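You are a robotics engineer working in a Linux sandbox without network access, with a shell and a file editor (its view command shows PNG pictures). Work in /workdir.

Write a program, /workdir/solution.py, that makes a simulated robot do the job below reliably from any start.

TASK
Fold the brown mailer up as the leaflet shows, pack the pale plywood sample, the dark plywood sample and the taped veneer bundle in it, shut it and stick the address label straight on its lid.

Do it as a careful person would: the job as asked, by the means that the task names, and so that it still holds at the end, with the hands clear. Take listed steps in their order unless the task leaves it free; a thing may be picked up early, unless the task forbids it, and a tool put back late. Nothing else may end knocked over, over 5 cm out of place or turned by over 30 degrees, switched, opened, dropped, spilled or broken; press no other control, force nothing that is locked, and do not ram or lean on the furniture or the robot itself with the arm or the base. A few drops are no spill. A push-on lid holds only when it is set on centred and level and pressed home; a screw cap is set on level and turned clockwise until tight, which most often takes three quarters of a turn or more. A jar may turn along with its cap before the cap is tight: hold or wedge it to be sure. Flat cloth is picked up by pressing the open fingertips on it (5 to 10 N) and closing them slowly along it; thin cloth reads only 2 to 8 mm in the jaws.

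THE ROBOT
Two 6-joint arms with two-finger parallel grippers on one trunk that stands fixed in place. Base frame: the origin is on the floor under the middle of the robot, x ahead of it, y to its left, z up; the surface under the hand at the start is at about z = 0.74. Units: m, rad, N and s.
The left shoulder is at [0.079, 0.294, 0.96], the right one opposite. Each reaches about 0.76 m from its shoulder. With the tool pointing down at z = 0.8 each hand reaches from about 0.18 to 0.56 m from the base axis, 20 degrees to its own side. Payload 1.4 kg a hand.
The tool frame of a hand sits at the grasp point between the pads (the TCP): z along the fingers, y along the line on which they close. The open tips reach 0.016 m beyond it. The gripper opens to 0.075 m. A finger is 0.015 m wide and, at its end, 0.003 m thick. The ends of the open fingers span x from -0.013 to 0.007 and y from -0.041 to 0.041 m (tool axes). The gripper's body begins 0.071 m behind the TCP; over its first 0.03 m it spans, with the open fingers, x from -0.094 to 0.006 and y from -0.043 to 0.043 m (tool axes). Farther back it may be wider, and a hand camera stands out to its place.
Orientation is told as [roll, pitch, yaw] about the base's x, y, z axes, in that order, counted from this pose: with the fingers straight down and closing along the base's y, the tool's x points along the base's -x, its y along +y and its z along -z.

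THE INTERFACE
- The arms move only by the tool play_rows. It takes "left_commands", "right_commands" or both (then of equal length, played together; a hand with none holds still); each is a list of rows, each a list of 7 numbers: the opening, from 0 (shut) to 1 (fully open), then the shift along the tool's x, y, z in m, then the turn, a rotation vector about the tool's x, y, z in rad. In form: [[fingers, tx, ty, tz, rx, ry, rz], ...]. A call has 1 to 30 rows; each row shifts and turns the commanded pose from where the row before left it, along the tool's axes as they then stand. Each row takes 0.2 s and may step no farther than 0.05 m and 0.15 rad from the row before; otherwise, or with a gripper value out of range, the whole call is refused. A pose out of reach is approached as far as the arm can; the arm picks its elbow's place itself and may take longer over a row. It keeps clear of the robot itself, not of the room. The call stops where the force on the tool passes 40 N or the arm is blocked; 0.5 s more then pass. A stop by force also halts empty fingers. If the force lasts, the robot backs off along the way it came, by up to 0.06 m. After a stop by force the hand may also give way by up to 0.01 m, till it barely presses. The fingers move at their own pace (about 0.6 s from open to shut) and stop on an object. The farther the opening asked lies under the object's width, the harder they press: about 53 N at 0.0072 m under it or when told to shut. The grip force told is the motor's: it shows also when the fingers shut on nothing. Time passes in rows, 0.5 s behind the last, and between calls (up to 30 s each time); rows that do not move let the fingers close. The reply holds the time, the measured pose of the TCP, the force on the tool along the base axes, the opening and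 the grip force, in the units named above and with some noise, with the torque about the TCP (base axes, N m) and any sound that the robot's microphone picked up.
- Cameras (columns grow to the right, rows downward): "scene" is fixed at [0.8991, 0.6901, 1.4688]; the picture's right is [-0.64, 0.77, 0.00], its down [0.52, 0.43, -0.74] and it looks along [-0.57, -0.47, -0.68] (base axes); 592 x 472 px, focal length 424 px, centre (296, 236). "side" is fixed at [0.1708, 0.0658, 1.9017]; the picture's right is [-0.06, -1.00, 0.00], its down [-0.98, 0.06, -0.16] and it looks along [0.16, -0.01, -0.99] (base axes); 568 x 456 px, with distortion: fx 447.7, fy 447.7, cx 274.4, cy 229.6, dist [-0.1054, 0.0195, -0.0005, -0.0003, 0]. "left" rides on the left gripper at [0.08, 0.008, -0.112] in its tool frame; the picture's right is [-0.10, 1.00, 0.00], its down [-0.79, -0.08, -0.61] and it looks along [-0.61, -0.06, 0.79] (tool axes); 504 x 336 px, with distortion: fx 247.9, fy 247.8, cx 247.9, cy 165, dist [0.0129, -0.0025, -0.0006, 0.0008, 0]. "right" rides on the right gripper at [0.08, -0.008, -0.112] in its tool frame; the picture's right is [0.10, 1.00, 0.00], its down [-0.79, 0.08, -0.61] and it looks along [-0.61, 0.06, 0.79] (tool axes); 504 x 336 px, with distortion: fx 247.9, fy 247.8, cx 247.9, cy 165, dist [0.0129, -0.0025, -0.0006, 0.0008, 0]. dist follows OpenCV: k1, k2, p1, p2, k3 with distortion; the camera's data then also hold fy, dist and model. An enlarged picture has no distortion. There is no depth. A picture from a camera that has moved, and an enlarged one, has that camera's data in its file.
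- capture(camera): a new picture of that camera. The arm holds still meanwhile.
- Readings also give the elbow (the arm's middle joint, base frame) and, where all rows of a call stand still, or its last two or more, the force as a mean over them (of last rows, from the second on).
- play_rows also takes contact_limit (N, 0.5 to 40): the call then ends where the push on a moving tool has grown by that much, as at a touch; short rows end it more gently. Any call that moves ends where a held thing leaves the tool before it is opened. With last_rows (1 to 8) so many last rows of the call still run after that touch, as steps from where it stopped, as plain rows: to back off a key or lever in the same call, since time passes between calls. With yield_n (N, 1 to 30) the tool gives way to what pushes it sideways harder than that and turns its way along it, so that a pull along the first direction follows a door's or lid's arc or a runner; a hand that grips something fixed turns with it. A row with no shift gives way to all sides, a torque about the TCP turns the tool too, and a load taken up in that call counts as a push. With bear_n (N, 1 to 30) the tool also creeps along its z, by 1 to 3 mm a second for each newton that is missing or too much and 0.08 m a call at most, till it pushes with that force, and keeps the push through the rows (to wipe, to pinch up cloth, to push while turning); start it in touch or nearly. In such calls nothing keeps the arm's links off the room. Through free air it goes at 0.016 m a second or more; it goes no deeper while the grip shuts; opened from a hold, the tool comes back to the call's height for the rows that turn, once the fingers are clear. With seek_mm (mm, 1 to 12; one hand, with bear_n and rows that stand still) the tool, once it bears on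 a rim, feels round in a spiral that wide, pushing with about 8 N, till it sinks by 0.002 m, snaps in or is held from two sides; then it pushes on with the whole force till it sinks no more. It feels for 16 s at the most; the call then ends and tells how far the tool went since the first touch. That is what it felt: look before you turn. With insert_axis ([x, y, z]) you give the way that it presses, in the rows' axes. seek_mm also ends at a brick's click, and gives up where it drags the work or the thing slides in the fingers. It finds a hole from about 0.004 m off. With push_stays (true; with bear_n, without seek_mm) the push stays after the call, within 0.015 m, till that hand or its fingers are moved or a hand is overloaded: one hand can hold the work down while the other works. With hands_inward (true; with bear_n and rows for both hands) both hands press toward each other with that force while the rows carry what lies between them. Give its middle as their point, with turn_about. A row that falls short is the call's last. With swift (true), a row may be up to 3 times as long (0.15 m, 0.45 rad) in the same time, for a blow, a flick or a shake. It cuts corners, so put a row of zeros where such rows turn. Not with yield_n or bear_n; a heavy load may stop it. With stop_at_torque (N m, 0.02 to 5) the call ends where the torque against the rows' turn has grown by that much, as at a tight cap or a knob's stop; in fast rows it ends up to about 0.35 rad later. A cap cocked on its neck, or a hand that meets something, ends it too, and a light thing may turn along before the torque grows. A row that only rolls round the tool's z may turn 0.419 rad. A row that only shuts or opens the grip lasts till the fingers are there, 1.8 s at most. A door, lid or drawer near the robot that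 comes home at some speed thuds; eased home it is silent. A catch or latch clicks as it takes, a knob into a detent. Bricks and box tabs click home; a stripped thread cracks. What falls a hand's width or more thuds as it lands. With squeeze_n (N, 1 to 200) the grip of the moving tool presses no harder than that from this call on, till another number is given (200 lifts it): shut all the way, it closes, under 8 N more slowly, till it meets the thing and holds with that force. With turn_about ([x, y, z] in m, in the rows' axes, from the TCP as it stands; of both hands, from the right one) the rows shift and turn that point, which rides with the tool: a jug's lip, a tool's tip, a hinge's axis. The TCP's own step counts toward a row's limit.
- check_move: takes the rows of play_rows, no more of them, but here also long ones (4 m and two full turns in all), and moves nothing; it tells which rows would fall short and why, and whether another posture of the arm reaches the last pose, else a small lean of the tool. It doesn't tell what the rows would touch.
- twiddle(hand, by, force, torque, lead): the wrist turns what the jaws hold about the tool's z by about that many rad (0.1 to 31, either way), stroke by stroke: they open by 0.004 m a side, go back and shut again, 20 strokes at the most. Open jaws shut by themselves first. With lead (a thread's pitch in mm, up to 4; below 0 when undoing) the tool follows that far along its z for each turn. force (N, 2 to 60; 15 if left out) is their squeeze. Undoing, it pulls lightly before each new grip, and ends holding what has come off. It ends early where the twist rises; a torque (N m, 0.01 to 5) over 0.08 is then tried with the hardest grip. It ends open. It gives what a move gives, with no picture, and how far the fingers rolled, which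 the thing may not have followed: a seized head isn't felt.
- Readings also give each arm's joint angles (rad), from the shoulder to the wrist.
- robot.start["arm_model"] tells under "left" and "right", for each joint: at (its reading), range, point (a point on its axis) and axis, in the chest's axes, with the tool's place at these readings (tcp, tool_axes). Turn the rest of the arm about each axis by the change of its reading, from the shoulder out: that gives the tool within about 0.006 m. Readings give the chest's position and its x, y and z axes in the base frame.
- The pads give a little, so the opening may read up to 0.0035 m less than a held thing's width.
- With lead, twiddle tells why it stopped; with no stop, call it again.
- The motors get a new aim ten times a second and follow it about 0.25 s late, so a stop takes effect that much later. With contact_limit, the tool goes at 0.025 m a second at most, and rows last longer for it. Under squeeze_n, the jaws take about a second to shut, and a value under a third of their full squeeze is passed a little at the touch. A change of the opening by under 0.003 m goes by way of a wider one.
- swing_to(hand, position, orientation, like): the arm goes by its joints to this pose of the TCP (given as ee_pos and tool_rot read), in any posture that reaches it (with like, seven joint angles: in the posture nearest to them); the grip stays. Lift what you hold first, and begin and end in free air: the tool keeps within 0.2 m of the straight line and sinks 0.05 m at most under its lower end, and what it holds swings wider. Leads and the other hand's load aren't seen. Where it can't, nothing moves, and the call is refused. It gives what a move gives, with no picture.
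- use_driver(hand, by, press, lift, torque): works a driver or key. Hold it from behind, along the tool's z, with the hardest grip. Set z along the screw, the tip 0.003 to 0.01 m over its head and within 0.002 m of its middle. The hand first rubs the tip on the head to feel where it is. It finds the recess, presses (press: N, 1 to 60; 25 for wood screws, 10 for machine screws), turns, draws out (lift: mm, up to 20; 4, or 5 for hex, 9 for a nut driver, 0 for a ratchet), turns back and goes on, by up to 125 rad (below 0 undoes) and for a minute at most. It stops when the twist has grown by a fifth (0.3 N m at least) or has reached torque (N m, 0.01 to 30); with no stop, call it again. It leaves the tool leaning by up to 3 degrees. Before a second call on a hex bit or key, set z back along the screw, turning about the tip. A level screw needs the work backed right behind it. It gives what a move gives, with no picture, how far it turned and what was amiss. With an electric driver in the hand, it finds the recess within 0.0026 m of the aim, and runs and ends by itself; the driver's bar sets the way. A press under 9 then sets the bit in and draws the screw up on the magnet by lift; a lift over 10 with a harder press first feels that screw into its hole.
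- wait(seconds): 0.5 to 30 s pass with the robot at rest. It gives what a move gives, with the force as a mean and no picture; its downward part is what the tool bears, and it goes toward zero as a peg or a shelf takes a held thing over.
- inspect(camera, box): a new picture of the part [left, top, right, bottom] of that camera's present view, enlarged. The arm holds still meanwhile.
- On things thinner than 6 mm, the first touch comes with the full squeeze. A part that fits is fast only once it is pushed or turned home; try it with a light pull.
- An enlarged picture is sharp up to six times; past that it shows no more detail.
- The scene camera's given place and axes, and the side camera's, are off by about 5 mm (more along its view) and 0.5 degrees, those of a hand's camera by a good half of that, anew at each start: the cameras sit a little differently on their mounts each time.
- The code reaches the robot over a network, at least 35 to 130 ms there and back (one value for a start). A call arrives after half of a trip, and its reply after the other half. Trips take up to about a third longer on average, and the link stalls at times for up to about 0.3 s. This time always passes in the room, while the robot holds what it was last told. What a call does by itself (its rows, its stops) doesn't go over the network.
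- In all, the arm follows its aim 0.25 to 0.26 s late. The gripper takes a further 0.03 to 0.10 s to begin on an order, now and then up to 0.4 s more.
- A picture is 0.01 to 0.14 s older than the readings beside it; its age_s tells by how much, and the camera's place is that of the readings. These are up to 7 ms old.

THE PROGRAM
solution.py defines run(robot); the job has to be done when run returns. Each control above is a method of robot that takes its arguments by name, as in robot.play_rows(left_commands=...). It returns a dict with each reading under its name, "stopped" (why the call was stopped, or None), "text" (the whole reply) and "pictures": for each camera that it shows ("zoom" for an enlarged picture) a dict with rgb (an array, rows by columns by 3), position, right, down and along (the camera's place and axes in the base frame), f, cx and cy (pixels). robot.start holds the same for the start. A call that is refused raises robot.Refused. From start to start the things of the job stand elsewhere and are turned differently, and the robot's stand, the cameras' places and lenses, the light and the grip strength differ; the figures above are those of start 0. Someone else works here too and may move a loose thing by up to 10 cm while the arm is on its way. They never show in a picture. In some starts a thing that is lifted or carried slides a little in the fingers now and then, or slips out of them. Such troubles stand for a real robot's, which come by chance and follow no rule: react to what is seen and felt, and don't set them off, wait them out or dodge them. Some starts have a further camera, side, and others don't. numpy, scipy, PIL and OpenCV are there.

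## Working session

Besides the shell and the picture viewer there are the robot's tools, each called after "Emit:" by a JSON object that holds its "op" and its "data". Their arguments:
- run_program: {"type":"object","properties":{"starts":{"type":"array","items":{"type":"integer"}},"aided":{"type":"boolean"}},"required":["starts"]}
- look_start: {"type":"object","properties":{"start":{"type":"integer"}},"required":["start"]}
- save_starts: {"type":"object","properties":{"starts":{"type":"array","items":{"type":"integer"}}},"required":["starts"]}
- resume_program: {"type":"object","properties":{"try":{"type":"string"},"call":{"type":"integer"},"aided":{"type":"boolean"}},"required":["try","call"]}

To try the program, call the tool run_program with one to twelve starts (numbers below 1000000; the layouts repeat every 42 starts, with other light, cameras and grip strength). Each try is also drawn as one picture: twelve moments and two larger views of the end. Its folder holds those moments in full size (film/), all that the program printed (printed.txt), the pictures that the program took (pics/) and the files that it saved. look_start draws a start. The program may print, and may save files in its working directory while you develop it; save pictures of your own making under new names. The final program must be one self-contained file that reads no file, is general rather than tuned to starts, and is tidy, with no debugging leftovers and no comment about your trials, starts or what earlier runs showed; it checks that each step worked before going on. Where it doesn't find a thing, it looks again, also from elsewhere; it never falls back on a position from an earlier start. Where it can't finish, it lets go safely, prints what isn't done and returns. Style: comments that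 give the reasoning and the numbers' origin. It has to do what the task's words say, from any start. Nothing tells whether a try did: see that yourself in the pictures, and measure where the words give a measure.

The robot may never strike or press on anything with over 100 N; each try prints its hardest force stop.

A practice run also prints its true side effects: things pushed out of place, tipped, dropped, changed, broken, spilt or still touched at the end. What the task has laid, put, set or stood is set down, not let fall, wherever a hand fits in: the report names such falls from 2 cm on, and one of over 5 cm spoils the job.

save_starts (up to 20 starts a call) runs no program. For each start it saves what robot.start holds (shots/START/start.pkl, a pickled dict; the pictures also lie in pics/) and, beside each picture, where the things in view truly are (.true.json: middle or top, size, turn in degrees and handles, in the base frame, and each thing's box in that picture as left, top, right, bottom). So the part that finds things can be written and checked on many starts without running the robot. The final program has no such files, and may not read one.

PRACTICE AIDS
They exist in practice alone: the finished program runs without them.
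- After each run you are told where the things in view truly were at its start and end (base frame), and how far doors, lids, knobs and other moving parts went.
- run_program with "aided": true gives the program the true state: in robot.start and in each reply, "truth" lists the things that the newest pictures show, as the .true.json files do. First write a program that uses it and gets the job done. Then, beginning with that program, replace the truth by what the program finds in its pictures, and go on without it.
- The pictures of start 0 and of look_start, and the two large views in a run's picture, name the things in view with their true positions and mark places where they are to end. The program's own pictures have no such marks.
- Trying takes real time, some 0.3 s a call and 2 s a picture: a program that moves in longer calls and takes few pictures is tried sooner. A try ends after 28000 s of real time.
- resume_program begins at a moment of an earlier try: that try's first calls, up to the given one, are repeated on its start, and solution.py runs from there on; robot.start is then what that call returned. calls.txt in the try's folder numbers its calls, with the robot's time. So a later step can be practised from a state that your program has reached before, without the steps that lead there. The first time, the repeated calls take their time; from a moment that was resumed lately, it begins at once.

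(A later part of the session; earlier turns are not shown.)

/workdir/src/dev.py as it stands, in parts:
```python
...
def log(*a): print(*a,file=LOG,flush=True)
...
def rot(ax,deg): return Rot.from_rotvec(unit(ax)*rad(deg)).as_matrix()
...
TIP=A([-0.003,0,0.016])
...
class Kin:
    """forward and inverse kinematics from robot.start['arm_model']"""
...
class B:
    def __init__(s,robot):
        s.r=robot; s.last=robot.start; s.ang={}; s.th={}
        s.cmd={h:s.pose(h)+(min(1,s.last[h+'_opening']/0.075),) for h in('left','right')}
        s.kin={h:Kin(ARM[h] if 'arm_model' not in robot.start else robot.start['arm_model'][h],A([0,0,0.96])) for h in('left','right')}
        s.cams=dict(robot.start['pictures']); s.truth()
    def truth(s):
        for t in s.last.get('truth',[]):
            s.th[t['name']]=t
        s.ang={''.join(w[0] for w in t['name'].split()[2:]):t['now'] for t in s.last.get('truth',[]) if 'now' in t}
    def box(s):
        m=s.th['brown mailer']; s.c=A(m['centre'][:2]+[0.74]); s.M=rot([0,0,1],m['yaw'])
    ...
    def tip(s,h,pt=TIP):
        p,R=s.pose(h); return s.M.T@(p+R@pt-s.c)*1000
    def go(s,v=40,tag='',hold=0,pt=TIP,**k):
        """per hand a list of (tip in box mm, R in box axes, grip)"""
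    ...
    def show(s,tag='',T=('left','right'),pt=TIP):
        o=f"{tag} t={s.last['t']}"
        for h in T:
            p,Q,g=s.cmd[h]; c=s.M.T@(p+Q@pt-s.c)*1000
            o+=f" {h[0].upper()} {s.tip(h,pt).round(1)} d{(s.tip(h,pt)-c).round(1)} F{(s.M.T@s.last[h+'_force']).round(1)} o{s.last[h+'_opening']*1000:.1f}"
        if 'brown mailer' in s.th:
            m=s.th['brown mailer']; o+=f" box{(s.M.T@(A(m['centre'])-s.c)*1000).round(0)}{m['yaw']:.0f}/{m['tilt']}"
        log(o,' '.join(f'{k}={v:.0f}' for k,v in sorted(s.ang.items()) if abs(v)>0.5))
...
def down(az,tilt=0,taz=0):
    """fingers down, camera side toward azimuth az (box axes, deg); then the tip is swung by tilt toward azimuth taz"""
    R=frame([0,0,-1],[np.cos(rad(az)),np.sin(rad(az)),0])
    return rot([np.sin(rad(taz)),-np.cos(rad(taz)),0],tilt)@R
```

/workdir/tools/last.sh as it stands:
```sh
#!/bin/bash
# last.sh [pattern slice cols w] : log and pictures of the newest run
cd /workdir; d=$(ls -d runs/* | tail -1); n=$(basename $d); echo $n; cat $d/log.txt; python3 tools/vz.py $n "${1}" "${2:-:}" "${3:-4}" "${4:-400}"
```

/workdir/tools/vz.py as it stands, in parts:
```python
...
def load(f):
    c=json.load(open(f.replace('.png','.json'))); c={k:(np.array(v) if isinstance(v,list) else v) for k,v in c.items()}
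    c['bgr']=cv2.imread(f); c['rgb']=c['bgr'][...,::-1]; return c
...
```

Emit:
{"op": "run_program", "data": {"starts": [41], "aided": true}}

```text
start 41: the program crashed; ended at 27 s after 19 calls; force stops 1, the hardest at 40 N; side effects: sample box is still touched; picture: runs/019_start41/film.png
truly, at the start (base frame, m): brown mailer middle [0.462, -0.021, 0.741], turned -88.0 degrees; pale plywood sample middle [0.571, 0.234, 0.749], turned 124.0 degrees; brown mailer inside top [0.466, -0.02, 0.743], turned -88.0 degrees; dark plywood sample middle [0.401, 0.331, 0.749], turned 1.0 degrees; taped veneer bundle middle [0.371, -0.337, 0.749], turned 48.0 degrees; address label middle [0.66, -0.33, 0.815], turned -74.0 degrees; brown mailer left front ear middle [0.367, 0.104, 0.741], turned to -0.0 degrees (shut 90.0, open 0.0); brown mailer front wall middle [0.369, -0.023, 0.741], turned to 0.0 degrees (shut 90.0, open 0.0); brown mailer left outer wall middle [0.458, 0.114, 0.741], turned to 0.0 degrees (shut 90.0, open 0.0); brown mailer left wall top middle [0.457, 0.149, 0.741], turned to 0.0 degrees (shut 90.0, open 0.0); brown mailer left inner wall middle [0.456, 0.184, 0.741], turned to 0.0 degrees (shut 90.0, open 0.0); brown mailer right front ear middle [0.374, -0.15, 0.741], turned to -0.0 degrees (shut 90.0, open 0.0); brown mailer left back ear middle [0.55, 0.109, 0.741], turned to 0.0 degrees (shut 90.0, open 0.0); brown mailer right outer wall middle [0.466, -0.155, 0.741], turned to 0.0 degrees (shut 90.0, open 0.0); brown mailer right wall top middle [0.467, -0.19, 0.741], turned to 0.0 degrees (shut 90.0, open 0.0); brown mailer right inner wall middle [0.468, -0.225, 0.741], turned to 0.0 degrees (shut 90.0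, open 0.0)
truly, at the end (base frame, m): brown mailer middle [0.465, -0.019, 0.742], turned -89.0 degrees; pale plywood sample middle [0.571, 0.234, 0.749], turned 124.0 degrees; brown mailer inside top [0.469, -0.019, 0.743], turned -89.0 degrees; dark plywood sample middle [0.401, 0.331, 0.749], turned 1.0 degrees; taped veneer bundle middle [0.371, -0.337, 0.749], turned 48.0 degrees; address label middle [0.66, -0.33, 0.815], turned -74.0 degrees; brown mailer right front ear middle [0.375, -0.148, 0.747], turned to 0.0 degrees (shut 90.0, open 0.0); brown mailer front wall middle [0.373, -0.02, 0.747], turned to 10.7 degrees (shut 90.0, open 0.0); brown mailer right outer wall middle [0.467, -0.154, 0.742], turned to 0.4 degrees (shut 90.0, open 0.0); brown mailer right wall top middle [0.467, -0.189, 0.742], turned to -0.0 degrees (shut 90.0, open 0.0); brown mailer right inner wall middle [0.468, -0.223, 0.742], turned to -0.0 degrees (shut 90.0, open 0.0); brown mailer right back ear middle [0.558, -0.145, 0.742], turned to 0.0 degrees (shut 90.0, open 0.0); brown mailer back wall middle [0.558, -0.018, 0.742], turned to -0.1 degrees (shut 90.0, open 0.0); brown mailer left front ear middle [0.372, 0.107, 0.747], turned to -0.1 degrees (shut 90.0, open 0.0); brown mailer left outer wall middle [0.463, 0.116, 0.742], turned to 0.3 degrees (shut 90.0, open 0.0); brown mailer left inner wall middle [0.462, 0.185, 0.742], turned to -0.1 degrees (shut 90.0, open 0.0)
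truly, parts that move: brown mailer left front ear turns from 90 (shut) to 0 (open) degrees: -0 at the start, -0.1 to -0 on the way, -0.1 at the end; brown mailer front wall turns from 90 (shut) to 0 (open) degrees: 0 at the start, 0 to 31.9 on the way, 10.7 at the end; brown mailer left outer wall turns from 90 (shut) to 0 (open) degrees: 0 at the start, 0 to 0.4 on the way, 0.3 at the end; brown mailer left wall top turns from 90 (shut) to 0 (open) degrees: 0 at the start, 0 to 0 on the way, 0 at the end; brown mailer left inner wall turns from 90 (shut) to 0 (open) degrees: 0 at the start, -0.1 to 0 on the way, -0.1 at the end; brown mailer right front ear turns from 90 (shut) to 0 (open) degrees: -0 at the start, -0 to -0 on the way, 0 at the end; brown mailer left back ear turns from 90 (shut) to 0 (open) degrees: 0 at the start, 0 to 0 on the way, 0 at the end; brown mailer right outer wall turns from 90 (shut) to 0 (open) degrees: 0 at the start, 0 to 0.4 on the way, 0.4 at the end
Traceback (most recent call last):
  File "solution.py", line 130, in run
    b.go(right=(a,RR(t),0.6,[0,0,-20]),pt=pA,v=6,tag=f't{t}'); log(b.last['right_wrist_torque'],b.last['right_tool_rot'],b.last['right_grasp_force'])
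    ~~~~^^^^^^^^^^^^^^^^^^^^^^^^^^^^^^^^^^^^^^^^^^^^^^^^^^^^^
  File "solution.py", line 97, in go
    if any('reach' in l for l in extra): raise RuntimeError('short')
                                         ^^^^^^^^^^^^^^^^^^^^^^^^^^^
RuntimeError: short
```

```bash
cd /workdir; tools/last.sh right : 3 500 | cut -c1-230
```

```text
019_start41
above t=3.0 L [-248.1  -81.3  198.1] d[ 1.9 -1.3 -1.9] F[0.4 0.9 0.1] o0.0 R [ 60.7 -90.4 104.7] d[0.7 2.6 4.7] F[-0.9  0.3  0.2] o75.2 box[0. 0. 1.]-88/0 
above t=4.0 R [ 57.7 -87.7  30.8] d[-2.3  3.3  5.8] F[-0.4  0.2  1. ] o75.2 box[0. 0. 1.]-88/0 
touch t=5.6 R [ 62.7 -94.7   4.7] d[-1.9  3.3  8.3] F[ 1.3 -1.4  2.9] o75.1 box[0. 0. 2.]-88/0 
press t=7.4 R [ 63.6 -96.6   2.3] d[-27.9  43.4  36.4] F[-1.6 -0.1 19.5] o74.7 box[0. 0. 2.]-88/0 
[-0.05, -0.23, 0.05] [-0.042, -0.241, 1.622]
close t=14.2 R [ 64.3 -95.7   2.3] d[-27.2  44.3  36.4] F[ 0.2 -0.4 19.2] o65.4 box[-0. -2.  2.]-89/0 
[-0.07, -0.16, 0.0] [-0.044, -0.237, 1.625] 7.3
A [ 63.997 -61.494   3.729]
t0 t=15.7 R [ 64.6 -63.    3. ] d[-33.6  62.4  44.4] F[-2.5 -0.7 19.1] o65.4 box[-0. -2.  2.]-89/0 fw=2
[-0.09, -0.67, 0.09] [-0.008, -0.239, 1.616] 6.9
t4 t=16.7 R [ 64.8 -62.1   2.9] d[-29.5  53.9  43. ] F[-1.5 -1.5 19.3] o65.3 box[-0. -2.  2.]-89/0 fw=6
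[-0.07, -0.76, 0.12] [0.058, -0.241, 1.601] 5.9
t8 t=18.1 R [ 64.6 -62.2   2.7] d[-25.9  44.   42.4] F[-0.8 -1.8 18.2] o63.4 box[-0. -2.  1.]-89/0 fw=10
[-0.13, -0.86, 0.06] [0.128, -0.235, 1.587] 10.3
t12 t=19.1 R [ 64.7 -61.    2.5] d[-22.2  35.2  42.7] F[-0.7 -2.9 18.4] o63.3 box[-0. -2.  1.]-89/0 fw=14
[-0.05, -0.79, 0.13] [0.197, -0.236, 1.571] 9.4
t16 t=20.3 R [ 64.6 -60.    2.2] d[-18.8  26.   43.7] F[-1.5 -2.  18.7] o63.1 box[-0. -2.  1.]-89/0 fw=18
[-0.11, -0.8, 0.08] [0.264, -0.234, 1.557] 8.6
t22 t=21.4 R [ 64.7 -59.3   1.4] d[-13.7  11.9  46.6] F[-1.4 -2.8 18.4] o62.8 box[-0. -2.  1.]-89/0 fw=24
[-0.04, -0.69, 0.18] [0.365, -0.22, 1.538] 7.0
t30 t=23.3 R [ 65.2 -59.    0.6] d[-7.3 -6.3 53.8] F[-0.1 -1.5 18.4] o61.7 box[-0. -2.  1.]-89/0 fw=32
[-0.06, -0.57, 0.16] [0.504, -0.199, 1.513] 6.3
t38 t=24.6 R [ 64.6 -56.9  -4. ] d[ -7.4 -11.7  58.8] F[  3.6 -10.2  21.1] o52.2 box[-0. -2.  2.]-89/0 fw=11
[0.2, -0.83, 0.01] [0.639, -0.18, 1.451] 0.0
   STOP stopped in row 4 (right hand): the force on the tool passed its limit at 40 N (the readings are from after the stop); the commanded pose is now the measured one
   !! ['stopped in row 4 (right hand): the force on the tool passed its limit at 40 N (the readings are from after the stop); the commanded pose is now the measured one']
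t46 t=25.8 R [ 61.9 -51.5  -2.4] d[0. 0. 0.] F[-1.1  5.2  3.8] o41.6 box[-2.  3.  2.]-89/0 fw=11
[-0.01, -0.08, -0.03] [0.637, -0.155, 1.373] 0.1
   !! ['right hand out of reach, approached as far as the arm can: row 1 (row 1: joint 4 at its end (1 is at the shoulder); short by 0.005 m and 0.035 rad)']
4
```

View /workdir/view/s.png

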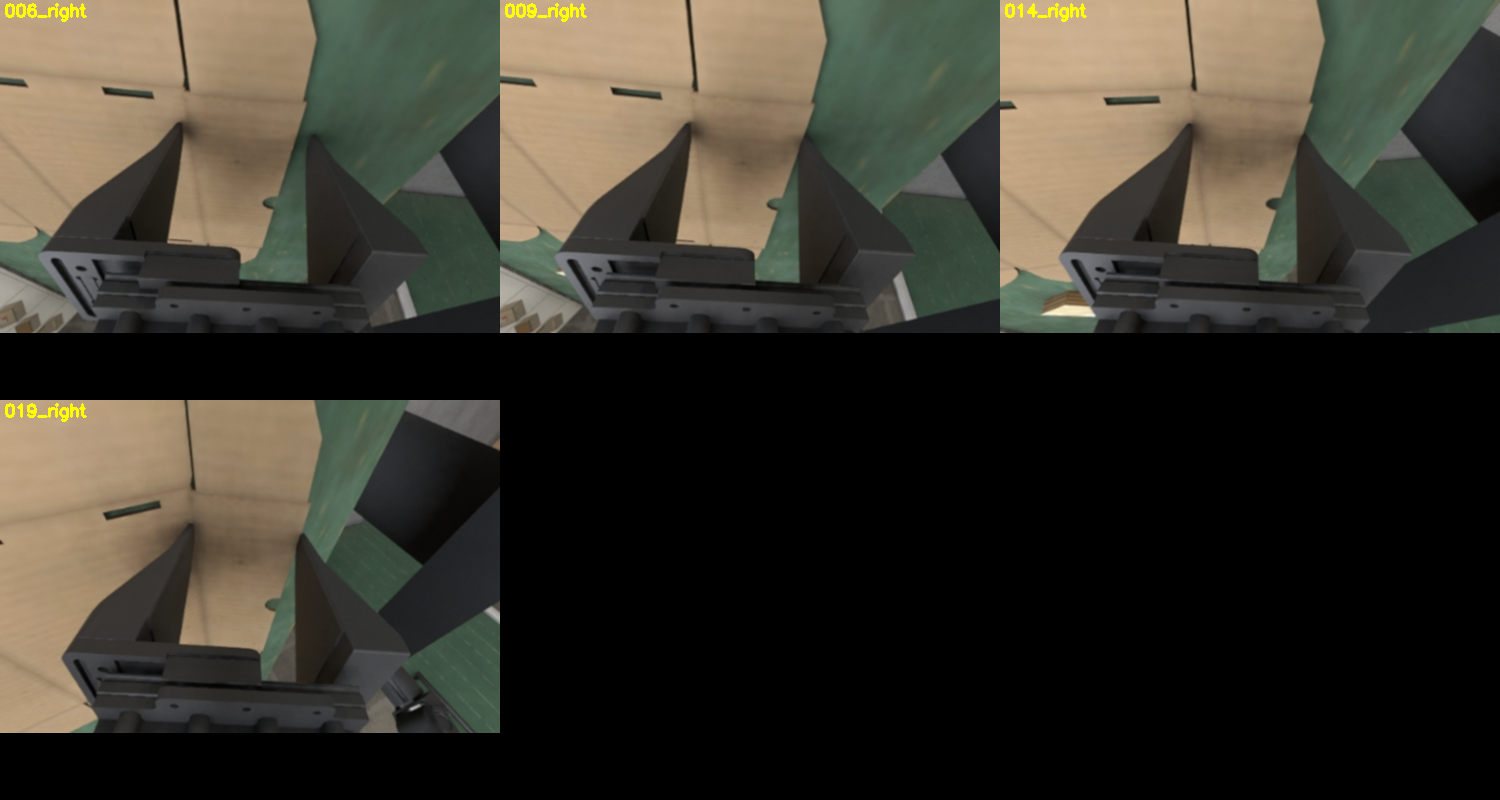

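```bash
cd /workdir
cat > src/x1.py <<'E'
def run(robot):
    b=B(robot); b.box(); x=70
    def RR(t): return rot([1,0,0],-t)@down(0,15,180)
    Rl=down(200,25,20)
    b.go(right=([x,-91,100],RR(-3),1),left=([-150,-30,100],Rl,1),tag='above')
    yc=-89
    b.go(right=([x,yc,25],RR(-3),1),tag='above')
    b.go(right=([x,yc,3],RR(-3),1,[0,0,-3]),v=6,tag='touch'); z=b.tip('right')[2]
    b.go(right=([x,yc,z],RR(-3),1,[0,0,-20]),v=10,tag='press')
    b.go(right=([x,yc,z],RR(-3),0.6,[0,0,-20]),hold=1,squeeze_n=10,tag='close')
    o=b.last['right_opening']; pA=TIP+A([0,-o/2-0.0015,0]); a=b.tip('right',pA); log('A',a)
    b.go(right=[(a,RR(t),0.6,[0,0,-20]) for t in (0,8,16,22,28)],pt=pA,v=8,tag='tilt')
    b.go(right=(a,RR(28),0.6,[0,0,-3]),pt=pA,v=10,tag='unload')
    b.go(right=(a,RR(28),1,[0,0,-2]),pt=pA,hold=1,tag='open')
    b.go(right=(a+[0,0,70],RR(0),1),pt=pA,v=15,tag='off')
    x=85
    b.go(right=([x,-140,40],RR(-35),0),left=([-70,5,20],Rl,1),squeeze_n=200,tag='above')
    b.go(left=([-70,5,3],Rl,1,[0,0,-6]),right=([x,-135,2],RR(-35),0),v=10,tag='touch'); z=b.tip('left')[2]
    b.go(left=([-70,5,z],Rl,1,[0,0,-18]),v=15,tag='hold')
    b.box()
    def arc(a,r=52,off=4): c,s_=np.cos(rad(a)),np.sin(rad(a)); return [x,-61.5-r*c-off*s_,1.5+r*s_-off*c]
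    b.go(right=([x,-114,4],RR(-35),0),v=5,tag='under')
    for a in (20,30,40,50,60): b.go(right=(arc(a),RR(-35),0),v=5,tag=f'a{a}')
    for top in (75,105,130,155):
        b.go(right=[(arc(a),RR(-35),0) for a in np.linspace(min(60,top-40),top,5)],v=6,tag=f'top{top}')
        robot.capture(camera='right')
        b.go(right=[(arc(a),RR(-35),0) for a in np.linspace(top,max(25,top-80),6)],v=8,tag=f'back')
        b.last=robot.wait(seconds=4); b.truth(); b.show('',())
    for i in range(2): b.last=robot.wait(seconds=20); b.truth(); b.show('',())
E
cat src/dev.py src/x1.py > solution.py
```

```text
(no output)
```

Emit:
{"op": "run_program", "data": {"starts": [41], "aided": true}}

```text
start 41: the program ran to its end; ended at 118 s after 36 calls; force stops 0; side effects: sample box is still touched; picture: runs/020_start41/film.png
truly, at the start (base frame, m): brown mailer middle [0.462, -0.021, 0.741], turned -88.0 degrees; pale plywood sample middle [0.571, 0.234, 0.749], turned 124.0 degrees; brown mailer inside top [0.466, -0.02, 0.743], turned -88.0 degrees; dark plywood sample middle [0.401, 0.331, 0.749], turned 1.0 degrees; taped veneer bundle middle [0.371, -0.337, 0.749], turned 48.0 degrees; address label middle [0.66, -0.33, 0.815], turned -74.0 degrees; brown mailer left front ear middle [0.367, 0.104, 0.741], turned to -0.0 degrees (shut 90.0, open 0.0); brown mailer front wall middle [0.369, -0.023, 0.741], turned to 0.0 degrees (shut 90.0, open 0.0); brown mailer left outer wall middle [0.458, 0.114, 0.741], turned to 0.0 degrees (shut 90.0, open 0.0); brown mailer left wall top middle [0.457, 0.149, 0.741], turned to 0.0 degrees (shut 90.0, open 0.0); brown mailer left inner wall middle [0.456, 0.184, 0.741], turned to 0.0 degrees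 (shut 90.0, open 0.0); brown mailer right front ear middle [0.374, -0.15, 0.741], turned to -0.0 degrees (shut 90.0, open 0.0); brown mailer left back ear middle [0.55, 0.109, 0.741], turned to 0.0 degrees (shut 90.0, open 0.0); brown mailer right outer wall middle [0.466, -0.155, 0.741], turned to 0.0 degrees (shut 90.0, open 0.0); brown mailer right wall top middle [0.467, -0.19, 0.741], turned to 0.0 degrees (shut 90.0, open 0.0); brown mailer right inner wall middle [0.468, -0.225, 0.741], turned to 0.0 degrees (shut 90.0, open 0.0)
truly, at the end (base frame, m): brown mailer middle [0.467, -0.018, 0.741], turned -85.0 degrees; pale plywood sample middle [0.571, 0.234, 0.749], turned 124.0 degrees; brown mailer inside top [0.471, -0.018, 0.743], turned -85.0 degrees; dark plywood sample middle [0.401, 0.331, 0.749], turned 1.0 degrees; taped veneer bundle middle [0.371, -0.337, 0.749], turned 48.0 degrees; address label middle [0.66, -0.33, 0.815], turned -74.0 degrees; brown mailer left outer wall middle [0.455, 0.116, 0.742], turned to 0.0 degrees (shut 90.0, open 0.0); brown mailer right front ear middle [0.388, -0.154, 0.747], turned to 0.0 degrees (shut 90.0, open 0.0); brown mailer left wall top middle [0.451, 0.151, 0.742], turned to -0.0 degrees (shut 90.0, open 0.0); brown mailer left front ear middle [0.365, 0.1, 0.747], turned to -0.0 degrees (shut 90.0, open 0.0); brown mailer left back ear middle [0.547, 0.117, 0.742], turned to 0.0 degrees (shut 90.0, open 0.0); brown mailer front wall middle [0.375, -0.027, 0.748], turned to 11.2 degrees (shut 90.0, open 0.0); brown mailer left inner wall middle [0.448, 0.185, 0.742], turned to -0.0 degrees (shut 90.0, open 0.0); brown mailer right outer wall middle [0.48, -0.153, 0.742], turned to 0.1 degrees (shut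 90.0, open 0.0); brown mailer back wall middle [0.56, -0.01, 0.742], turned to -0.0 degrees (shut 90.0, open 0.0); brown mailer right wall top middle [0.483, -0.187, 0.742], turned to -0.0 degrees (shut 90.0, open 0.0)
truly, parts that move: brown mailer left front ear turns from 90 (shut) to 0 (open) degrees: -0 at the start, -0 to -0 on the way, -0 at the end; brown mailer front wall turns from 90 (shut) to 0 (open) degrees: 0 at the start, 0 to 31.3 on the way, 11.2 at the end; brown mailer left outer wall turns from 90 (shut) to 0 (open) degrees: 0 at the start, 0 to 0 on the way, 0 at the end; brown mailer left wall top turns from 90 (shut) to 0 (open) degrees: 0 at the start, 0 to 0 on the way, -0 at the end; brown mailer left inner wall turns from 90 (shut) to 0 (open) degrees: 0 at the start, 0 to 0 on the way, -0 at the end; brown mailer right front ear turns from 90 (shut) to 0 (open) degrees: -0 at the start, -0 to -0 on the way, 0 at the end; brown mailer left back ear turns from 90 (shut) to 0 (open) degrees: 0 at the start, 0 to 0 on the way, 0 at the end; brown mailer right outer wall turns from 90 (shut) to 0 (open) degrees: 0 at the start, 0 to 0.1 on the way, 0.1 at the end
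```

```bash
cd /workdir; tools/last.sh right : 3 500 | cut -c1-230
```

```text
020_start41
above t=3.4 L [-148.5  -28.6  104.6] d[1.5 1.4 4.6] F[-0.1 -0.6  0.7] o75.1 R [ 70.1 -88.9 104.4] d[0.1 2.1 4.4] F[ 0.2 -0.1  1.5] o75.2 box[0. 0. 1.]-88/0 
above t=4.3 R [ 68.1 -85.1  30.7] d[-1.9  3.9  5.7] F[ 0.5 -1.1  1.8] o75.2 box[0. 0. 1.]-88/0 
touch t=5.9 R [ 71.9 -91.9   4.5] d[-2.4  4.2  7.9] F[ 1.2 -1.3  2.7] o75.1 box[0. 0. 2.]-88/0 
press t=7.7 R [ 72.7 -94.8   2.3] d[-27.3  43.4  36. ] F[-0.1 -2.9 19.2] o74.9 box[0. 0. 1.]-88/0 
close t=13.4 R [ 73.2 -93.7   2.1] d[-26.8  44.5  35.8] F[-0.1 -1.6 17.7] o67.6 box[-0. -2.  2.]-89/0 
A [ 72.924 -58.424   3.551]
tilt t=16.8 R [ 74.1 -55.8   0.6] d[-8.2 -1.7 51.3] F[-0.5 -3.7 19. ] o64.0 box[-0. -2.  1.]-89/0 fw=31
unload t=18.4 R [ 73.8 -55.8   2.9] d[-0.3  1.7  7.6] F[-0.9  0.3  0.4] o48.4 box[-1. -1.  2.]-89/0 fw=10
open t=19.4 R [ 72.8 -64.    6.9] d[-0.9 -6.2  8.9] F[ 1.5 -4.4  2.2] o74.8 box[-0. -1.  2.]-89/0 fw=10
off t=21.2 R [ 73.5 -58.   70. ] d[ 0.6  0.4 -3.6] F[-0.2  2.1 -0.4] o74.9 box[-0. -1.  2.]-89/0 fw=10
above t=22.8 L [-71.7   3.8  22.8] d[-1.7 -1.2  2.8] F[-1.9 -2.6 -0.1] o75.1 R [  82.4 -137.6   42.8] d[-2.6  2.4  2.8] F[-0.5  0.8  0.9] o0.0 box[-0. -1.  2.]-89/0 fw=10
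touch t=24.4 L [-75.3   0.1   8.4] d[ 9.3 14.6 27.3] F[-0.3 -1.2  8.3] o75.1 R [  84.3 -135.6    6. ] d[-0.7 -0.6  4. ] F[-0.1 -6.   9.8] o0.0 box[-0. -1.  1.]-89/0 fw=10
hold t=26.0 L [-76.6  -1.6   5.7] d[38.6 54.1 56.3] F[-1.4  1.9 18.2] o74.8 box[-0. -1.  1.]-89/0 fw=10
under t=27.4 R [  87.3 -131.4    5.1] d[  2.3 -17.4   1.1] F[  2.3 -20.1  22.6] o0.0 box[0. 0. 1.]-89/0 fw=10
a20 t=28.5 R [  88.4 -120.1   10.1] d[ 3.4 -8.4 -5.4] F[ 0.7 -2.3 -0.5] o0.0 box[-1.  1.  1.]-88/0 fw=10
a30 t=29.5 R [  89.1 -118.7   14.7] d[  4.1 -10.1  -9.4] F[ 0.  -3.  -1.8] o0.0 box[-1.  1.  1.]-88/0 fw=14
a40 t=30.5 R [  89.4 -117.    20. ] d[  4.4 -13.  -11.9] F[-0.2 -0.3 -4.6] o0.0 box[-1.  1.  1.]-88/0 fw=19
a50 t=31.4 R [  89.6 -115.7   22.7] d[  4.6 -17.7 -16. ] F[-0.8 -1.7 -3.9] o0.0 box[-1.  1.  1.]-88/0 fw=22
a60 t=32.5 R [  91.3 -111.1   25.7] d[  6.3 -20.1 -18.8] F[-0.3 -2.9 -3.8] o0.0 box[-1.  3.  1.]-87/0 fw=24
top75 t=35.5 R [  94.5 -103.7   28.5] d[  9.5 -24.9 -22.2] F[ 0.7 -1.2 -4.2] o0.0 box[-3.  6.  1.]-85/0 fw=26
back t=38.4 R [  83.8 -108.    22.3] d[-1.2  2.3  2.5] F[0.7 0.8 1.1] o0.0 box[-3.  7.  1.]-85/0 fw=11
 t=42.9 box[-3.  7.  1.]-85/0 fw=11
top105 t=46.3 R [ 84.6 -52.   55.6] d[-0.4 -0.1  2.8] F[ 0.5 -1.2 -0.4] o0.0 box[-3.  7.  1.]-85/0 fw=11
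back t=49.2 R [  83.3 -107.5   22.9] d[-1.7  2.8  3.1] F[0.5 0.3 1.3] o0.0 box[-3.  7.  1.]-85/0 fw=11
 t=53.7 box[-3.  6.  1.]-85/0 fw=11
top130 t=57.9 R [ 85.5 -33.4  46.2] d[ 0.5 -2.2  2.3] F[-0.2 -1.1  1.8] o0.0 box[-3.  6.  1.]-85/0 fw=11
back t=60.8 R [ 84.2 -96.9  39.8] d[-0.8  1.1  1. ] F[-0.1 -0.3  0.1] o0.0 box[-3.  6.  1.]-85/0 fw=11
 t=65.3 box[-3.  6.  1.]-85/0 fw=11
top155 t=69.5 R [ 85.4 -18.6  28.8] d[ 0.4 -2.5  1.7] F[ 0.8 -1.4  1.3] o0.0 box[-3.  6.  1.]-85/0 fw=11
back t=72.4 R [ 85.  -79.6  47.5] d[-0.  -0.8 -3.2] F[-0.3  0.4  0.3] o0.0 box[-3.  6.  1.]-85/0 fw=11
 t=77.0 box[-3.  6.  1.]-85/0 fw=11
 t=97.5 box[-3.  6.  1.]-85/0 fw=11
 t=118.1 box[-3.  6.  1.]-85/0 fw=11
4
```

```bash
cd /workdir; cat > src/x1.py <<'E'
def run(robot):
    b=B(robot); b.box(); x=60
    def RR(t): return rot([1,0,0],-t)@down(0,15,180)
    b.go(right=([x,-91,100],RR(-3),1),left=([-250,-80,200],down(240),0),tag='above')
    yc=-88
    b.go(right=([x,yc,25],RR(-3),1),tag='above')
    b.go(right=([x,yc,3],RR(-3),1,[0,0,-3]),v=6,tag='touch'); z=b.tip('right')[2]
    b.go(right=([x,yc,z],RR(-3),1,[0,0,-20]),v=10,tag='press')
    t0=-3
    for i in range(4):
        if i==0:
            b.go(right=([x,yc,z],RR(-3),0.6,[0,0,-20]),hold=1,squeeze_n=10,tag='close')
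            o=b.last['right_opening']; pA=TIP+A([0,-o/2-0.0015,0]); a=b.tip('right',pA); log('A',a)
        else:
            b.box()
            yc=-88+(64-64*np.cos(rad(b.ang['fw'])))/2
            b.go(right=([x,yc,z+8],RR(0),1),v=10,tag='re')
            b.go(right=([x,yc,z],RR(0),1,[0,0,-20]),v=10,tag='press')
            b.go(right=([x,yc,z],RR(0),0.1,[0,0,-20]),hold=1,squeeze_n=15,tag='close')
            o=b.last['right_opening']; pA=TIP+A([0,-o/2-0.0015,0]); a=b.tip('right',pA); log('A',a)
            robot.capture(camera='right')
        g=0.6 if i==0 else 0.1
        for tt in ((0,8,16),(22,28)):
            b.go(right=[(a,RR(t),g,[0,0,-20]) for t in tt],pt=pA,v=8,tag='tilt')
        b.go(right=(a,RR(28),g,[0,0,-3]),pt=pA,v=10,tag='unload')
        b.go(right=(a+[0,5,10],RR(28),1),pt=pA,hold=1,squeeze_n=200,tag='open')
        b.go(right=([x,-95,70],RR(0),1),v=15,tag='off')
        if b.ang['fw']>45: break
E
cat src/dev.py src/x1.py > solution.py
```

```text
(no output)
```

Emit:
{"op": "run_program", "data": {"starts": [41], "aided": true}}

```text
start 41: the program ran to its end; ended at 80 s after 37 calls; force stops 0; side effects: none; picture: runs/021_start41/film.png
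truly, at the start (base frame, m): brown mailer middle [0.462, -0.021, 0.741], turned -88.0 degrees; pale plywood sample middle [0.571, 0.234, 0.749], turned 124.0 degrees; brown mailer inside top [0.466, -0.02, 0.743], turned -88.0 degrees; dark plywood sample middle [0.401, 0.331, 0.749], turned 1.0 degrees; taped veneer bundle middle [0.371, -0.337, 0.749], turned 48.0 degrees; address label middle [0.66, -0.33, 0.815], turned -74.0 degrees; brown mailer left front ear middle [0.367, 0.104, 0.741], turned to -0.0 degrees (shut 90.0, open 0.0); brown mailer front wall middle [0.369, -0.023, 0.741], turned to 0.0 degrees (shut 90.0, open 0.0); brown mailer left outer wall middle [0.458, 0.114, 0.741], turned to 0.0 degrees (shut 90.0, open 0.0); brown mailer left wall top middle [0.457, 0.149, 0.741], turned to 0.0 degrees (shut 90.0, open 0.0); brown mailer left inner wall middle [0.456, 0.184, 0.741], turned to 0.0 degrees (shut 90.0, open 0.0); brown mailer right front ear middle [0.374, -0.15, 0.741], turned to -0.0 degrees (shut 90.0, open 0.0); brown mailer left back ear middle [0.55, 0.109, 0.741], turned to 0.0 degrees (shut 90.0, open 0.0); brown mailer right outer wall middle [0.466, -0.155, 0.741], turned to 0.0 degrees (shut 90.0, open 0.0); brown mailer right wall top middle [0.467, -0.19, 0.741], turned to 0.0 degrees (shut 90.0, open 0.0); brown mailer right inner wall middle [0.468, -0.225, 0.741], turned to 0.0 degrees (shut 90.0, open 0.0)
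truly, at the end (base frame, m): brown mailer middle [0.464, -0.021, 0.742], turned -90.0 degrees; pale plywood sample middle [0.571, 0.234, 0.749], turned 124.0 degrees; brown mailer inside top [0.468, -0.021, 0.743], turned -90.0 degrees; dark plywood sample middle [0.401, 0.331, 0.749], turned 1.0 degrees; taped veneer bundle middle [0.371, -0.337, 0.749], turned 48.0 degrees; address label middle [0.66, -0.33, 0.815], turned -74.0 degrees; brown mailer right front ear middle [0.376, -0.149, 0.753], turned to 0.0 degrees (shut 90.0, open 0.0); brown mailer front wall middle [0.374, -0.022, 0.754], turned to 22.8 degrees (shut 90.0, open 0.0); brown mailer right outer wall middle [0.465, -0.156, 0.742], turned to 0.0 degrees (shut 90.0, open 0.0); brown mailer right wall top middle [0.466, -0.191, 0.742], turned to -0.0 degrees (shut 90.0, open 0.0); brown mailer right inner wall middle [0.466, -0.225, 0.742], turned to -0.0 degrees (shut 90.0, open 0.0); brown mailer right back ear middle [0.557, -0.148, 0.742], turned to 0.0 degrees (shut 90.0, open 0.0); brown mailer left front ear middle [0.374, 0.105, 0.753], turned to -0.0 degrees (shut 90.0, open 0.0); brown mailer back wall middle [0.557, -0.02, 0.742], turned to -0.1 degrees (shut 90.0, open 0.0); brown mailer left inner wall middle [0.463, 0.183, 0.742], turned to -0.0 degrees (shut 90.0, open 0.0); brown mailer left outer wall middle [0.463, 0.114, 0.742], turned to 0.1 degrees (shut 90.0, open 0.0)
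truly, parts that move: brown mailer left front ear turns from 90 (shut) to 0 (open) degrees: -0 at the start, -0 to -0 on the way, -0 at the end; brown mailer front wall turns from 90 (shut) to 0 (open) degrees: 0 at the start, 0 to 49.8 on the way, 22.8 at the end; brown mailer left outer wall turns from 90 (shut) to 0 (open) degrees: 0 at the start, 0 to 0.2 on the way, 0.1 at the end; brown mailer left wall top turns from 90 (shut) to 0 (open) degrees: 0 at the start, 0 to 0 on the way, 0 at the end; brown mailer left inner wall turns from 90 (shut) to 0 (open) degrees: 0 at the start, 0 to 0 on the way, -0 at the end; brown mailer right front ear turns from 90 (shut) to 0 (open) degrees: -0 at the start, -0 to -0 on the way, 0 at the end; brown mailer left back ear turns from 90 (shut) to 0 (open) degrees: 0 at the start, 0 to 0 on the way, 0 at the end; brown mailer right outer wall turns from 90 (shut) to 0 (open) degrees: 0 at the start, 0 to 0.1 on the way, 0 at the end
```

```bash
cd /workdir; tools/last.sh right : 3 500 | cut -c1-230
```

```text
021_start41
above t=3.1 L [-249.3  -80.4  198.1] d[ 0.7 -0.4 -1.9] F[0.3 1.2 0.4] o0.0 R [ 60.1 -89.  104.9] d[0.1 2.  4.9] F[ 0.1 -0.2  0.2] o75.2 box[0. 0. 1.]-88/0 
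above t=4.1 R [ 57.2 -85.3  30.8] d[-2.8  2.7  5.8] F[-0.4  0.   1.1] o75.2 box[0. 0. 1.]-88/0 
touch t=5.6 R [ 62.5 -91.7   4.7] d[-2.   3.4  8.3] F[ 1.6 -2.2  3.3] o75.1 box[0. 0. 1.]-88/0 
press t=7.5 R [ 63.4 -94.1   2.1] d[-28.   43.2  36.8] F[-0.7 -3.5 19.4] o74.7 box[0. 0. 1.]-88/0 
close t=13.3 R [ 63.7 -93.3   2.2] d[-27.6  44.   36.9] F[ 0.1 -2.6 19.5] o67.8 box[-0. -2.  2.]-88/0 
A [ 63.472 -57.892   3.636]
tilt t=16.2 R [ 64.1 -57.1   2. ] d[-18.9  26.2  44.3] F[-1.1 -1.5 17.9] o64.8 box[-0. -1.  1.]-89/0 fw=18
tilt t=18.8 R [ 63.9 -50.1  -3.3] d[-9.6  4.1 48.2] F[-1.9  3.  17.4] o44.8 box[-0. -2.  2.]-89/0 fw=9
unload t=20.4 R [ 64.7 -51.8  -0. ] d[-0.1  5.2  4.7] F[ 0.1 -1.2  3.1] o45.4 box[-0. -2.  2.]-89/0 fw=9
open t=21.3 R [ 62.4 -57.1  12.5] d[-1.1 -4.2 -1.2] F[ 1.1 -1.5  0.3] o75.0 box[-0. -1.  2.]-89/0 fw=9
off t=22.8 R [ 60.1 -95.8  66.2] d[ 0.1 -0.8 -3.8] F[-0.2  3.1 -0.8] o75.0 box[-0. -1.  2.]-89/0 fw=9
re t=24.6 R [ 57.6 -84.9  17.5] d[-2.4  2.7  4.8] F[ 1.1 -0.5  1.4] o75.0 box[0. 0. 2.]-89/0 fw=9
press t=26.6 R [ 63.6 -93.6   4. ] d[-26.1  36.   38.3] F[ 0.1 -2.4 20.2] o74.8 box[0. 0. 2.]-89/0 fw=9
close t=32.3 R [ 63.7 -90.3   3.5] d[-26.   39.2  37.9] F[-0.1 -1.5 19.9] o67.0 box[-0. -1.  2.]-89/0 fw=9
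A [ 63.402 -55.301   3.532]
tilt t=35.7 R [ 64.4 -56.5   2.1] d[-19.3  24.2  44.7] F[-1.7  0.8 17.9] o61.4 box[0. 0. 1.]-89/0 fw=25
tilt t=37.8 R [ 65.3 -56.5   0.2] d[-8.6 -4.7 52. ] F[-0.9 -2.  18. ] o59.3 box[0. 0. 1.]-89/0 fw=36
unload t=39.9 R [ 62.7 -53.    1.2] d[-2.1  1.4  6.1] F[ 0.2 -1.   2.1] o47.4 box[0. 1. 2.]-89/0 fw=14
open t=40.9 R [ 62.5 -56.7  12.3] d[-0.9 -6.4 -1.2] F[ 0.2 -1.4  0.1] o74.5 box[0. 1. 2.]-89/0 fw=14
off t=42.2 R [ 60.  -94.3  67.7] d[-0.   0.7 -2.3] F[-1.7  3.2 -0.6] o74.5 box[0. 1. 2.]-89/0 fw=14
re t=44.0 R [ 55.9 -85.8  18.5] d[-4.1  1.2  5.9] F[ 0.9 -0.7  0.6] o74.5 box[0. 0. 2.]-89/0 fw=14
press t=46.0 R [ 62.9 -96.1   4.2] d[-26.8  33.   38.8] F[-0.1 -4.5 20.8] o74.1 box[0. 0. 2.]-89/0 fw=14
close t=51.7 R [ 63.2 -91.9   3.6] d[-26.5  37.2  38.2] F[-1.9 -2.7 19.5] o63.6 box[-0. -1.  2.]-89/0 fw=14
A [ 62.827 -58.556   3.468]
tilt t=54.9 R [ 63.5 -59.    2.2] d[-19.4  23.9  44.6] F[-1.4 -1.1 17.6] o59.8 box[-0. -1.  2.]-89/0 fw=30
tilt t=56.6 R [ 64.1 -57.7   0.7] d[-9.2 -3.5 52.5] F[ 0.3 -4.  19.4] o58.6 box[-0. -1.  2.]-89/0 fw=42
unload t=58.7 R [ 63.6 -60.    6.4] d[-0.7 -2.4 11.3] F[-0.5  0.   5.4] o52.9 box[0. 0. 1.]-89/0 fw=44
open t=59.6 R [ 63.3 -55.8  14.6] d[ 0.5 -2.3  1.1] F[ 0.9 -1.2  0.2] o74.7 box[0. 0. 2.]-89/0 fw=19
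off t=61.0 R [ 60.3 -95.1  67.2] d[ 0.3 -0.1 -2.8] F[ 0.   0.2 -0.7] o74.7 box[0. 0. 2.]-89/0 fw=19
re t=62.8 R [ 56.5 -85.5  19.2] d[-3.5  0.7  6.6] F[0.6 0.8 1.1] o74.7 box[0. 0. 2.]-89/0 fw=19
press t=65.0 R [ 63.7 -94.4   4.2] d[-26.   34.1  38.9] F[-0.3 -3.5 19.5] o74.2 box[0. 0. 2.]-89/0 fw=19
close t=70.7 R [ 63.6 -90.4   3.8] d[-26.1  38.   38.5] F[-0.8 -1.9 19.6] o63.7 box[0. 0. 2.]-89/0 fw=19
A [ 63.321 -57.067   3.687]
tilt t=73.4 R [ 63.9 -57.6   2.1] d[-19.5  23.9  44.5] F[-1.7 -0.9 19.4] o59.0 box[0. 0. 2.]-89/0 fw=35
tilt t=75.0 R [ 64.7 -56.2   0.5] d[-9.1 -3.4 52.4] F[-0.4  0.3 18. ] o57.9 box[0. 0. 1.]-89/0 fw=47
unload t=76.7 R [ 63.9 -58.4   6.2] d[-0.8 -2.4 10.9] F[-0.4  1.6  3. ] o53.1 box[0. 0. 1.]-89/0 fw=50
open t=78.2 R [ 63.5 -54.3  13.9] d[ 0.2 -2.2  0.2] F[ 2.  -1.6  0.3] o74.8 box[0. 2. 2.]-90/0 fw=23
off t=79.6 R [ 60.4 -93.8  68.2] d[ 0.4  1.2 -1.8] F[-0.6  2.7 -0.2] o74.8 box[0. 2. 2.]-90/0 fw=23
3
```

```bash
cd /workdir
cat > tools/mk.py <<'E'
# mk.py [RUN CALL]: builds solution.py from dev.py + x1.py; with RUN CALL embeds the commanded pose at that call
import sys,pickle,glob,base64
pre='ARM=%r\nCMD=None\n'%pickle.load(open('/workdir/shots/41/start.pkl','rb'))['arm_model']
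if len(sys.argv)>1:
    d=sorted(glob.glob(f'/workdir/runs/{sys.argv[1]}*'))[0]; n=int(sys.argv[2])
    t=float([l for l in open(d+'/calls.txt') if l.split()[0]==str(n)][0].split()[1])
    f=open(d+'/rec.pkl','rb'); best=None
    try:
        while 1:
            r=pickle.load(f)
            if r[2]['t']<=t+0.06: best=r
    except EOFError: pass
    print('resume after',best[0],best[2]['t']); pre+='import pickle,base64\nCMD=pickle.loads(base64.b64decode(%r))\n'%base64.b64encode(pickle.dumps(best[1]))
open('/workdir/solution.py','w').write(pre+open('/workdir/src/dev.py').read()+open('/workdir/src/x1.py').read())
E
sed -i "s/        s.kin={h:Kin/        if CMD: s.cmd=CMD\n        s.kin={h:Kin/" src/dev.py
cat > src/x1.py <<'E'
def run(robot):
    b=B(robot); b.box(); x=85
    def RR(t): return rot([1,0,0],-t)@down(0,15,180)
    Rl=down(200,25,20)
    b.go(right=([x,-145,50],RR(-35),0),left=([-75,5,20],Rl,1),squeeze_n=200,tag='above')
    b.go(left=([-75,5,3],Rl,1,[0,0,-6]),right=([x,-135,8],RR(-35),0),v=10,tag='touch'); z=b.tip('left')[2]
    b.go(left=([-75,5,z],Rl,1,[0,0,-22]),v=15,tag='hold')
    b.box()
    def arc(a,r=46,off=4): c,s_=np.cos(rad(a)),np.sin(rad(a)); return [x,-61.5-r*c-off*s_,1.5+r*s_-off*c]
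    def F(a): return 4*A([0,np.sin(rad(a)),np.cos(rad(a))])
    b.go(right=([x,-106,9],RR(-35),0),v=5,tag='under')
    for a in (25,35,45,55): b.go(right=(arc(a),RR(-35),0,F(a)),v=5,tag=f'a{a}')
    for top in (70,90,110,130,150,170):
        b.go(right=[(arc(a),RR(-35),0,F(a)) for a in np.linspace(top-30,top,4)],v=6,tag=f'top{top}')
        if top>120: robot.capture(camera='right')
        b.go(right=[(arc(a),RR(-35),0) for a in np.linspace(top,top*0.45-5,6)],v=10,tag=f'back')
    for i in range(1): b.last=robot.wait(seconds=20); b.truth(); b.show('',())
E
python3 tools/mk.py 021 37
```

```text
resume after off 79.6
```

Emit:
{"op": "resume_program", "data": {"try": "021_start41", "call": 37, "aided": true}}

```text
start 41: the program ran to its end; ended at 148 s after 24 calls; force stops 0; side effects: sample box is still touched; picture: runs/022_start41/film.png
truly, at the start (base frame, m): brown mailer middle [0.462, -0.021, 0.741], turned -88.0 degrees; pale plywood sample middle [0.571, 0.234, 0.749], turned 124.0 degrees; brown mailer inside top [0.466, -0.02, 0.743], turned -88.0 degrees; dark plywood sample middle [0.401, 0.331, 0.749], turned 1.0 degrees; taped veneer bundle middle [0.371, -0.337, 0.749], turned 48.0 degrees; address label middle [0.66, -0.33, 0.815], turned -74.0 degrees; brown mailer left front ear middle [0.367, 0.104, 0.741], turned to -0.0 degrees (shut 90.0, open 0.0); brown mailer front wall middle [0.369, -0.023, 0.741], turned to 0.0 degrees (shut 90.0, open 0.0); brown mailer left outer wall middle [0.458, 0.114, 0.741], turned to 0.0 degrees (shut 90.0, open 0.0); brown mailer left wall top middle [0.457, 0.149, 0.741], turned to 0.0 degrees (shut 90.0, open 0.0); brown mailer left inner wall middle [0.456, 0.184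, 0.741], turned to 0.0 degrees (shut 90.0, open 0.0); brown mailer right front ear middle [0.374, -0.15, 0.741], turned to -0.0 degrees (shut 90.0, open 0.0); brown mailer left back ear middle [0.55, 0.109, 0.741], turned to 0.0 degrees (shut 90.0, open 0.0); brown mailer right outer wall middle [0.466, -0.155, 0.741], turned to 0.0 degrees (shut 90.0, open 0.0); brown mailer right wall top middle [0.467, -0.19, 0.741], turned to 0.0 degrees (shut 90.0, open 0.0); brown mailer right inner wall middle [0.468, -0.225, 0.741], turned to 0.0 degrees (shut 90.0, open 0.0)
truly, at the end (base frame, m): brown mailer middle [0.441, -0.024, 0.741], turned -89.0 degrees; pale plywood sample middle [0.571, 0.234, 0.749], turned 124.0 degrees; brown mailer inside top [0.445, -0.024, 0.743], turned -89.0 degrees; dark plywood sample middle [0.401, 0.331, 0.749], turned 1.0 degrees; taped veneer bundle middle [0.371, -0.337, 0.749], turned 48.0 degrees; address label middle [0.66, -0.33, 0.815], turned -74.0 degrees; brown mailer left outer wall middle [0.438, 0.111, 0.742], turned to 0.2 degrees (shut 90.0, open 0.0); brown mailer right front ear middle [0.352, -0.153, 0.746], turned to 0.1 degrees (shut 90.0, open 0.0); brown mailer left wall top middle [0.438, 0.146, 0.742], turned to -0.1 degrees (shut 90.0, open 0.0); brown mailer left front ear middle [0.347, 0.102, 0.746], turned to -0.0 degrees (shut 90.0, open 0.0); brown mailer left back ear middle [0.53, 0.105, 0.741], turned to 0.0 degrees (shut 90.0, open 0.0); brown mailer right outer wall middle [0.443, -0.159, 0.742], turned to 0.3 degrees (shut 90.0, open 0.0); brown mailer front wall middle [0.348, -0.026, 0.746], turned to 7.7 degrees (shut 90.0, open 0.0); brown mailer left inner wall middle [0.437, 0.18, 0.742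], turned to -0.0 degrees (shut 90.0, open 0.0); brown mailer right wall top middle [0.444, -0.194, 0.742], turned to -0.1 degrees (shut 90.0, open 0.0); brown mailer back wall middle [0.534, -0.022, 0.742], turned to -0.0 degrees (shut 90.0, open 0.0)
truly, parts that move: brown mailer left front ear turns from 90 (shut) to 0 (open) degrees: -0 at the start, -0 to -0 on the way, -0 at the end; brown mailer front wall turns from 90 (shut) to 0 (open) degrees: 0 at the start, 0 to 37.1 on the way, 7.7 at the end; brown mailer left outer wall turns from 90 (shut) to 0 (open) degrees: 0 at the start, 0 to 0.2 on the way, 0.2 at the end; brown mailer left wall top turns from 90 (shut) to 0 (open) degrees: 0 at the start, -0.1 to 0 on the way, -0.1 at the end; brown mailer left inner wall turns from 90 (shut) to 0 (open) degrees: 0 at the start, 0 to 0 on the way, -0 at the end; brown mailer right front ear turns from 90 (shut) to 0 (open) degrees: -0 at the start, -0 to 0.1 on the way, 0.1 at the end; brown mailer left back ear turns from 90 (shut) to 0 (open) degrees: 0 at the start, 0 to 0 on the way, 0 at the end; brown mailer right outer wall turns from 90 (shut) to 0 (open) degrees: 0 at the start, 0 to 1.4 on the way, 0.3 at the end
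```

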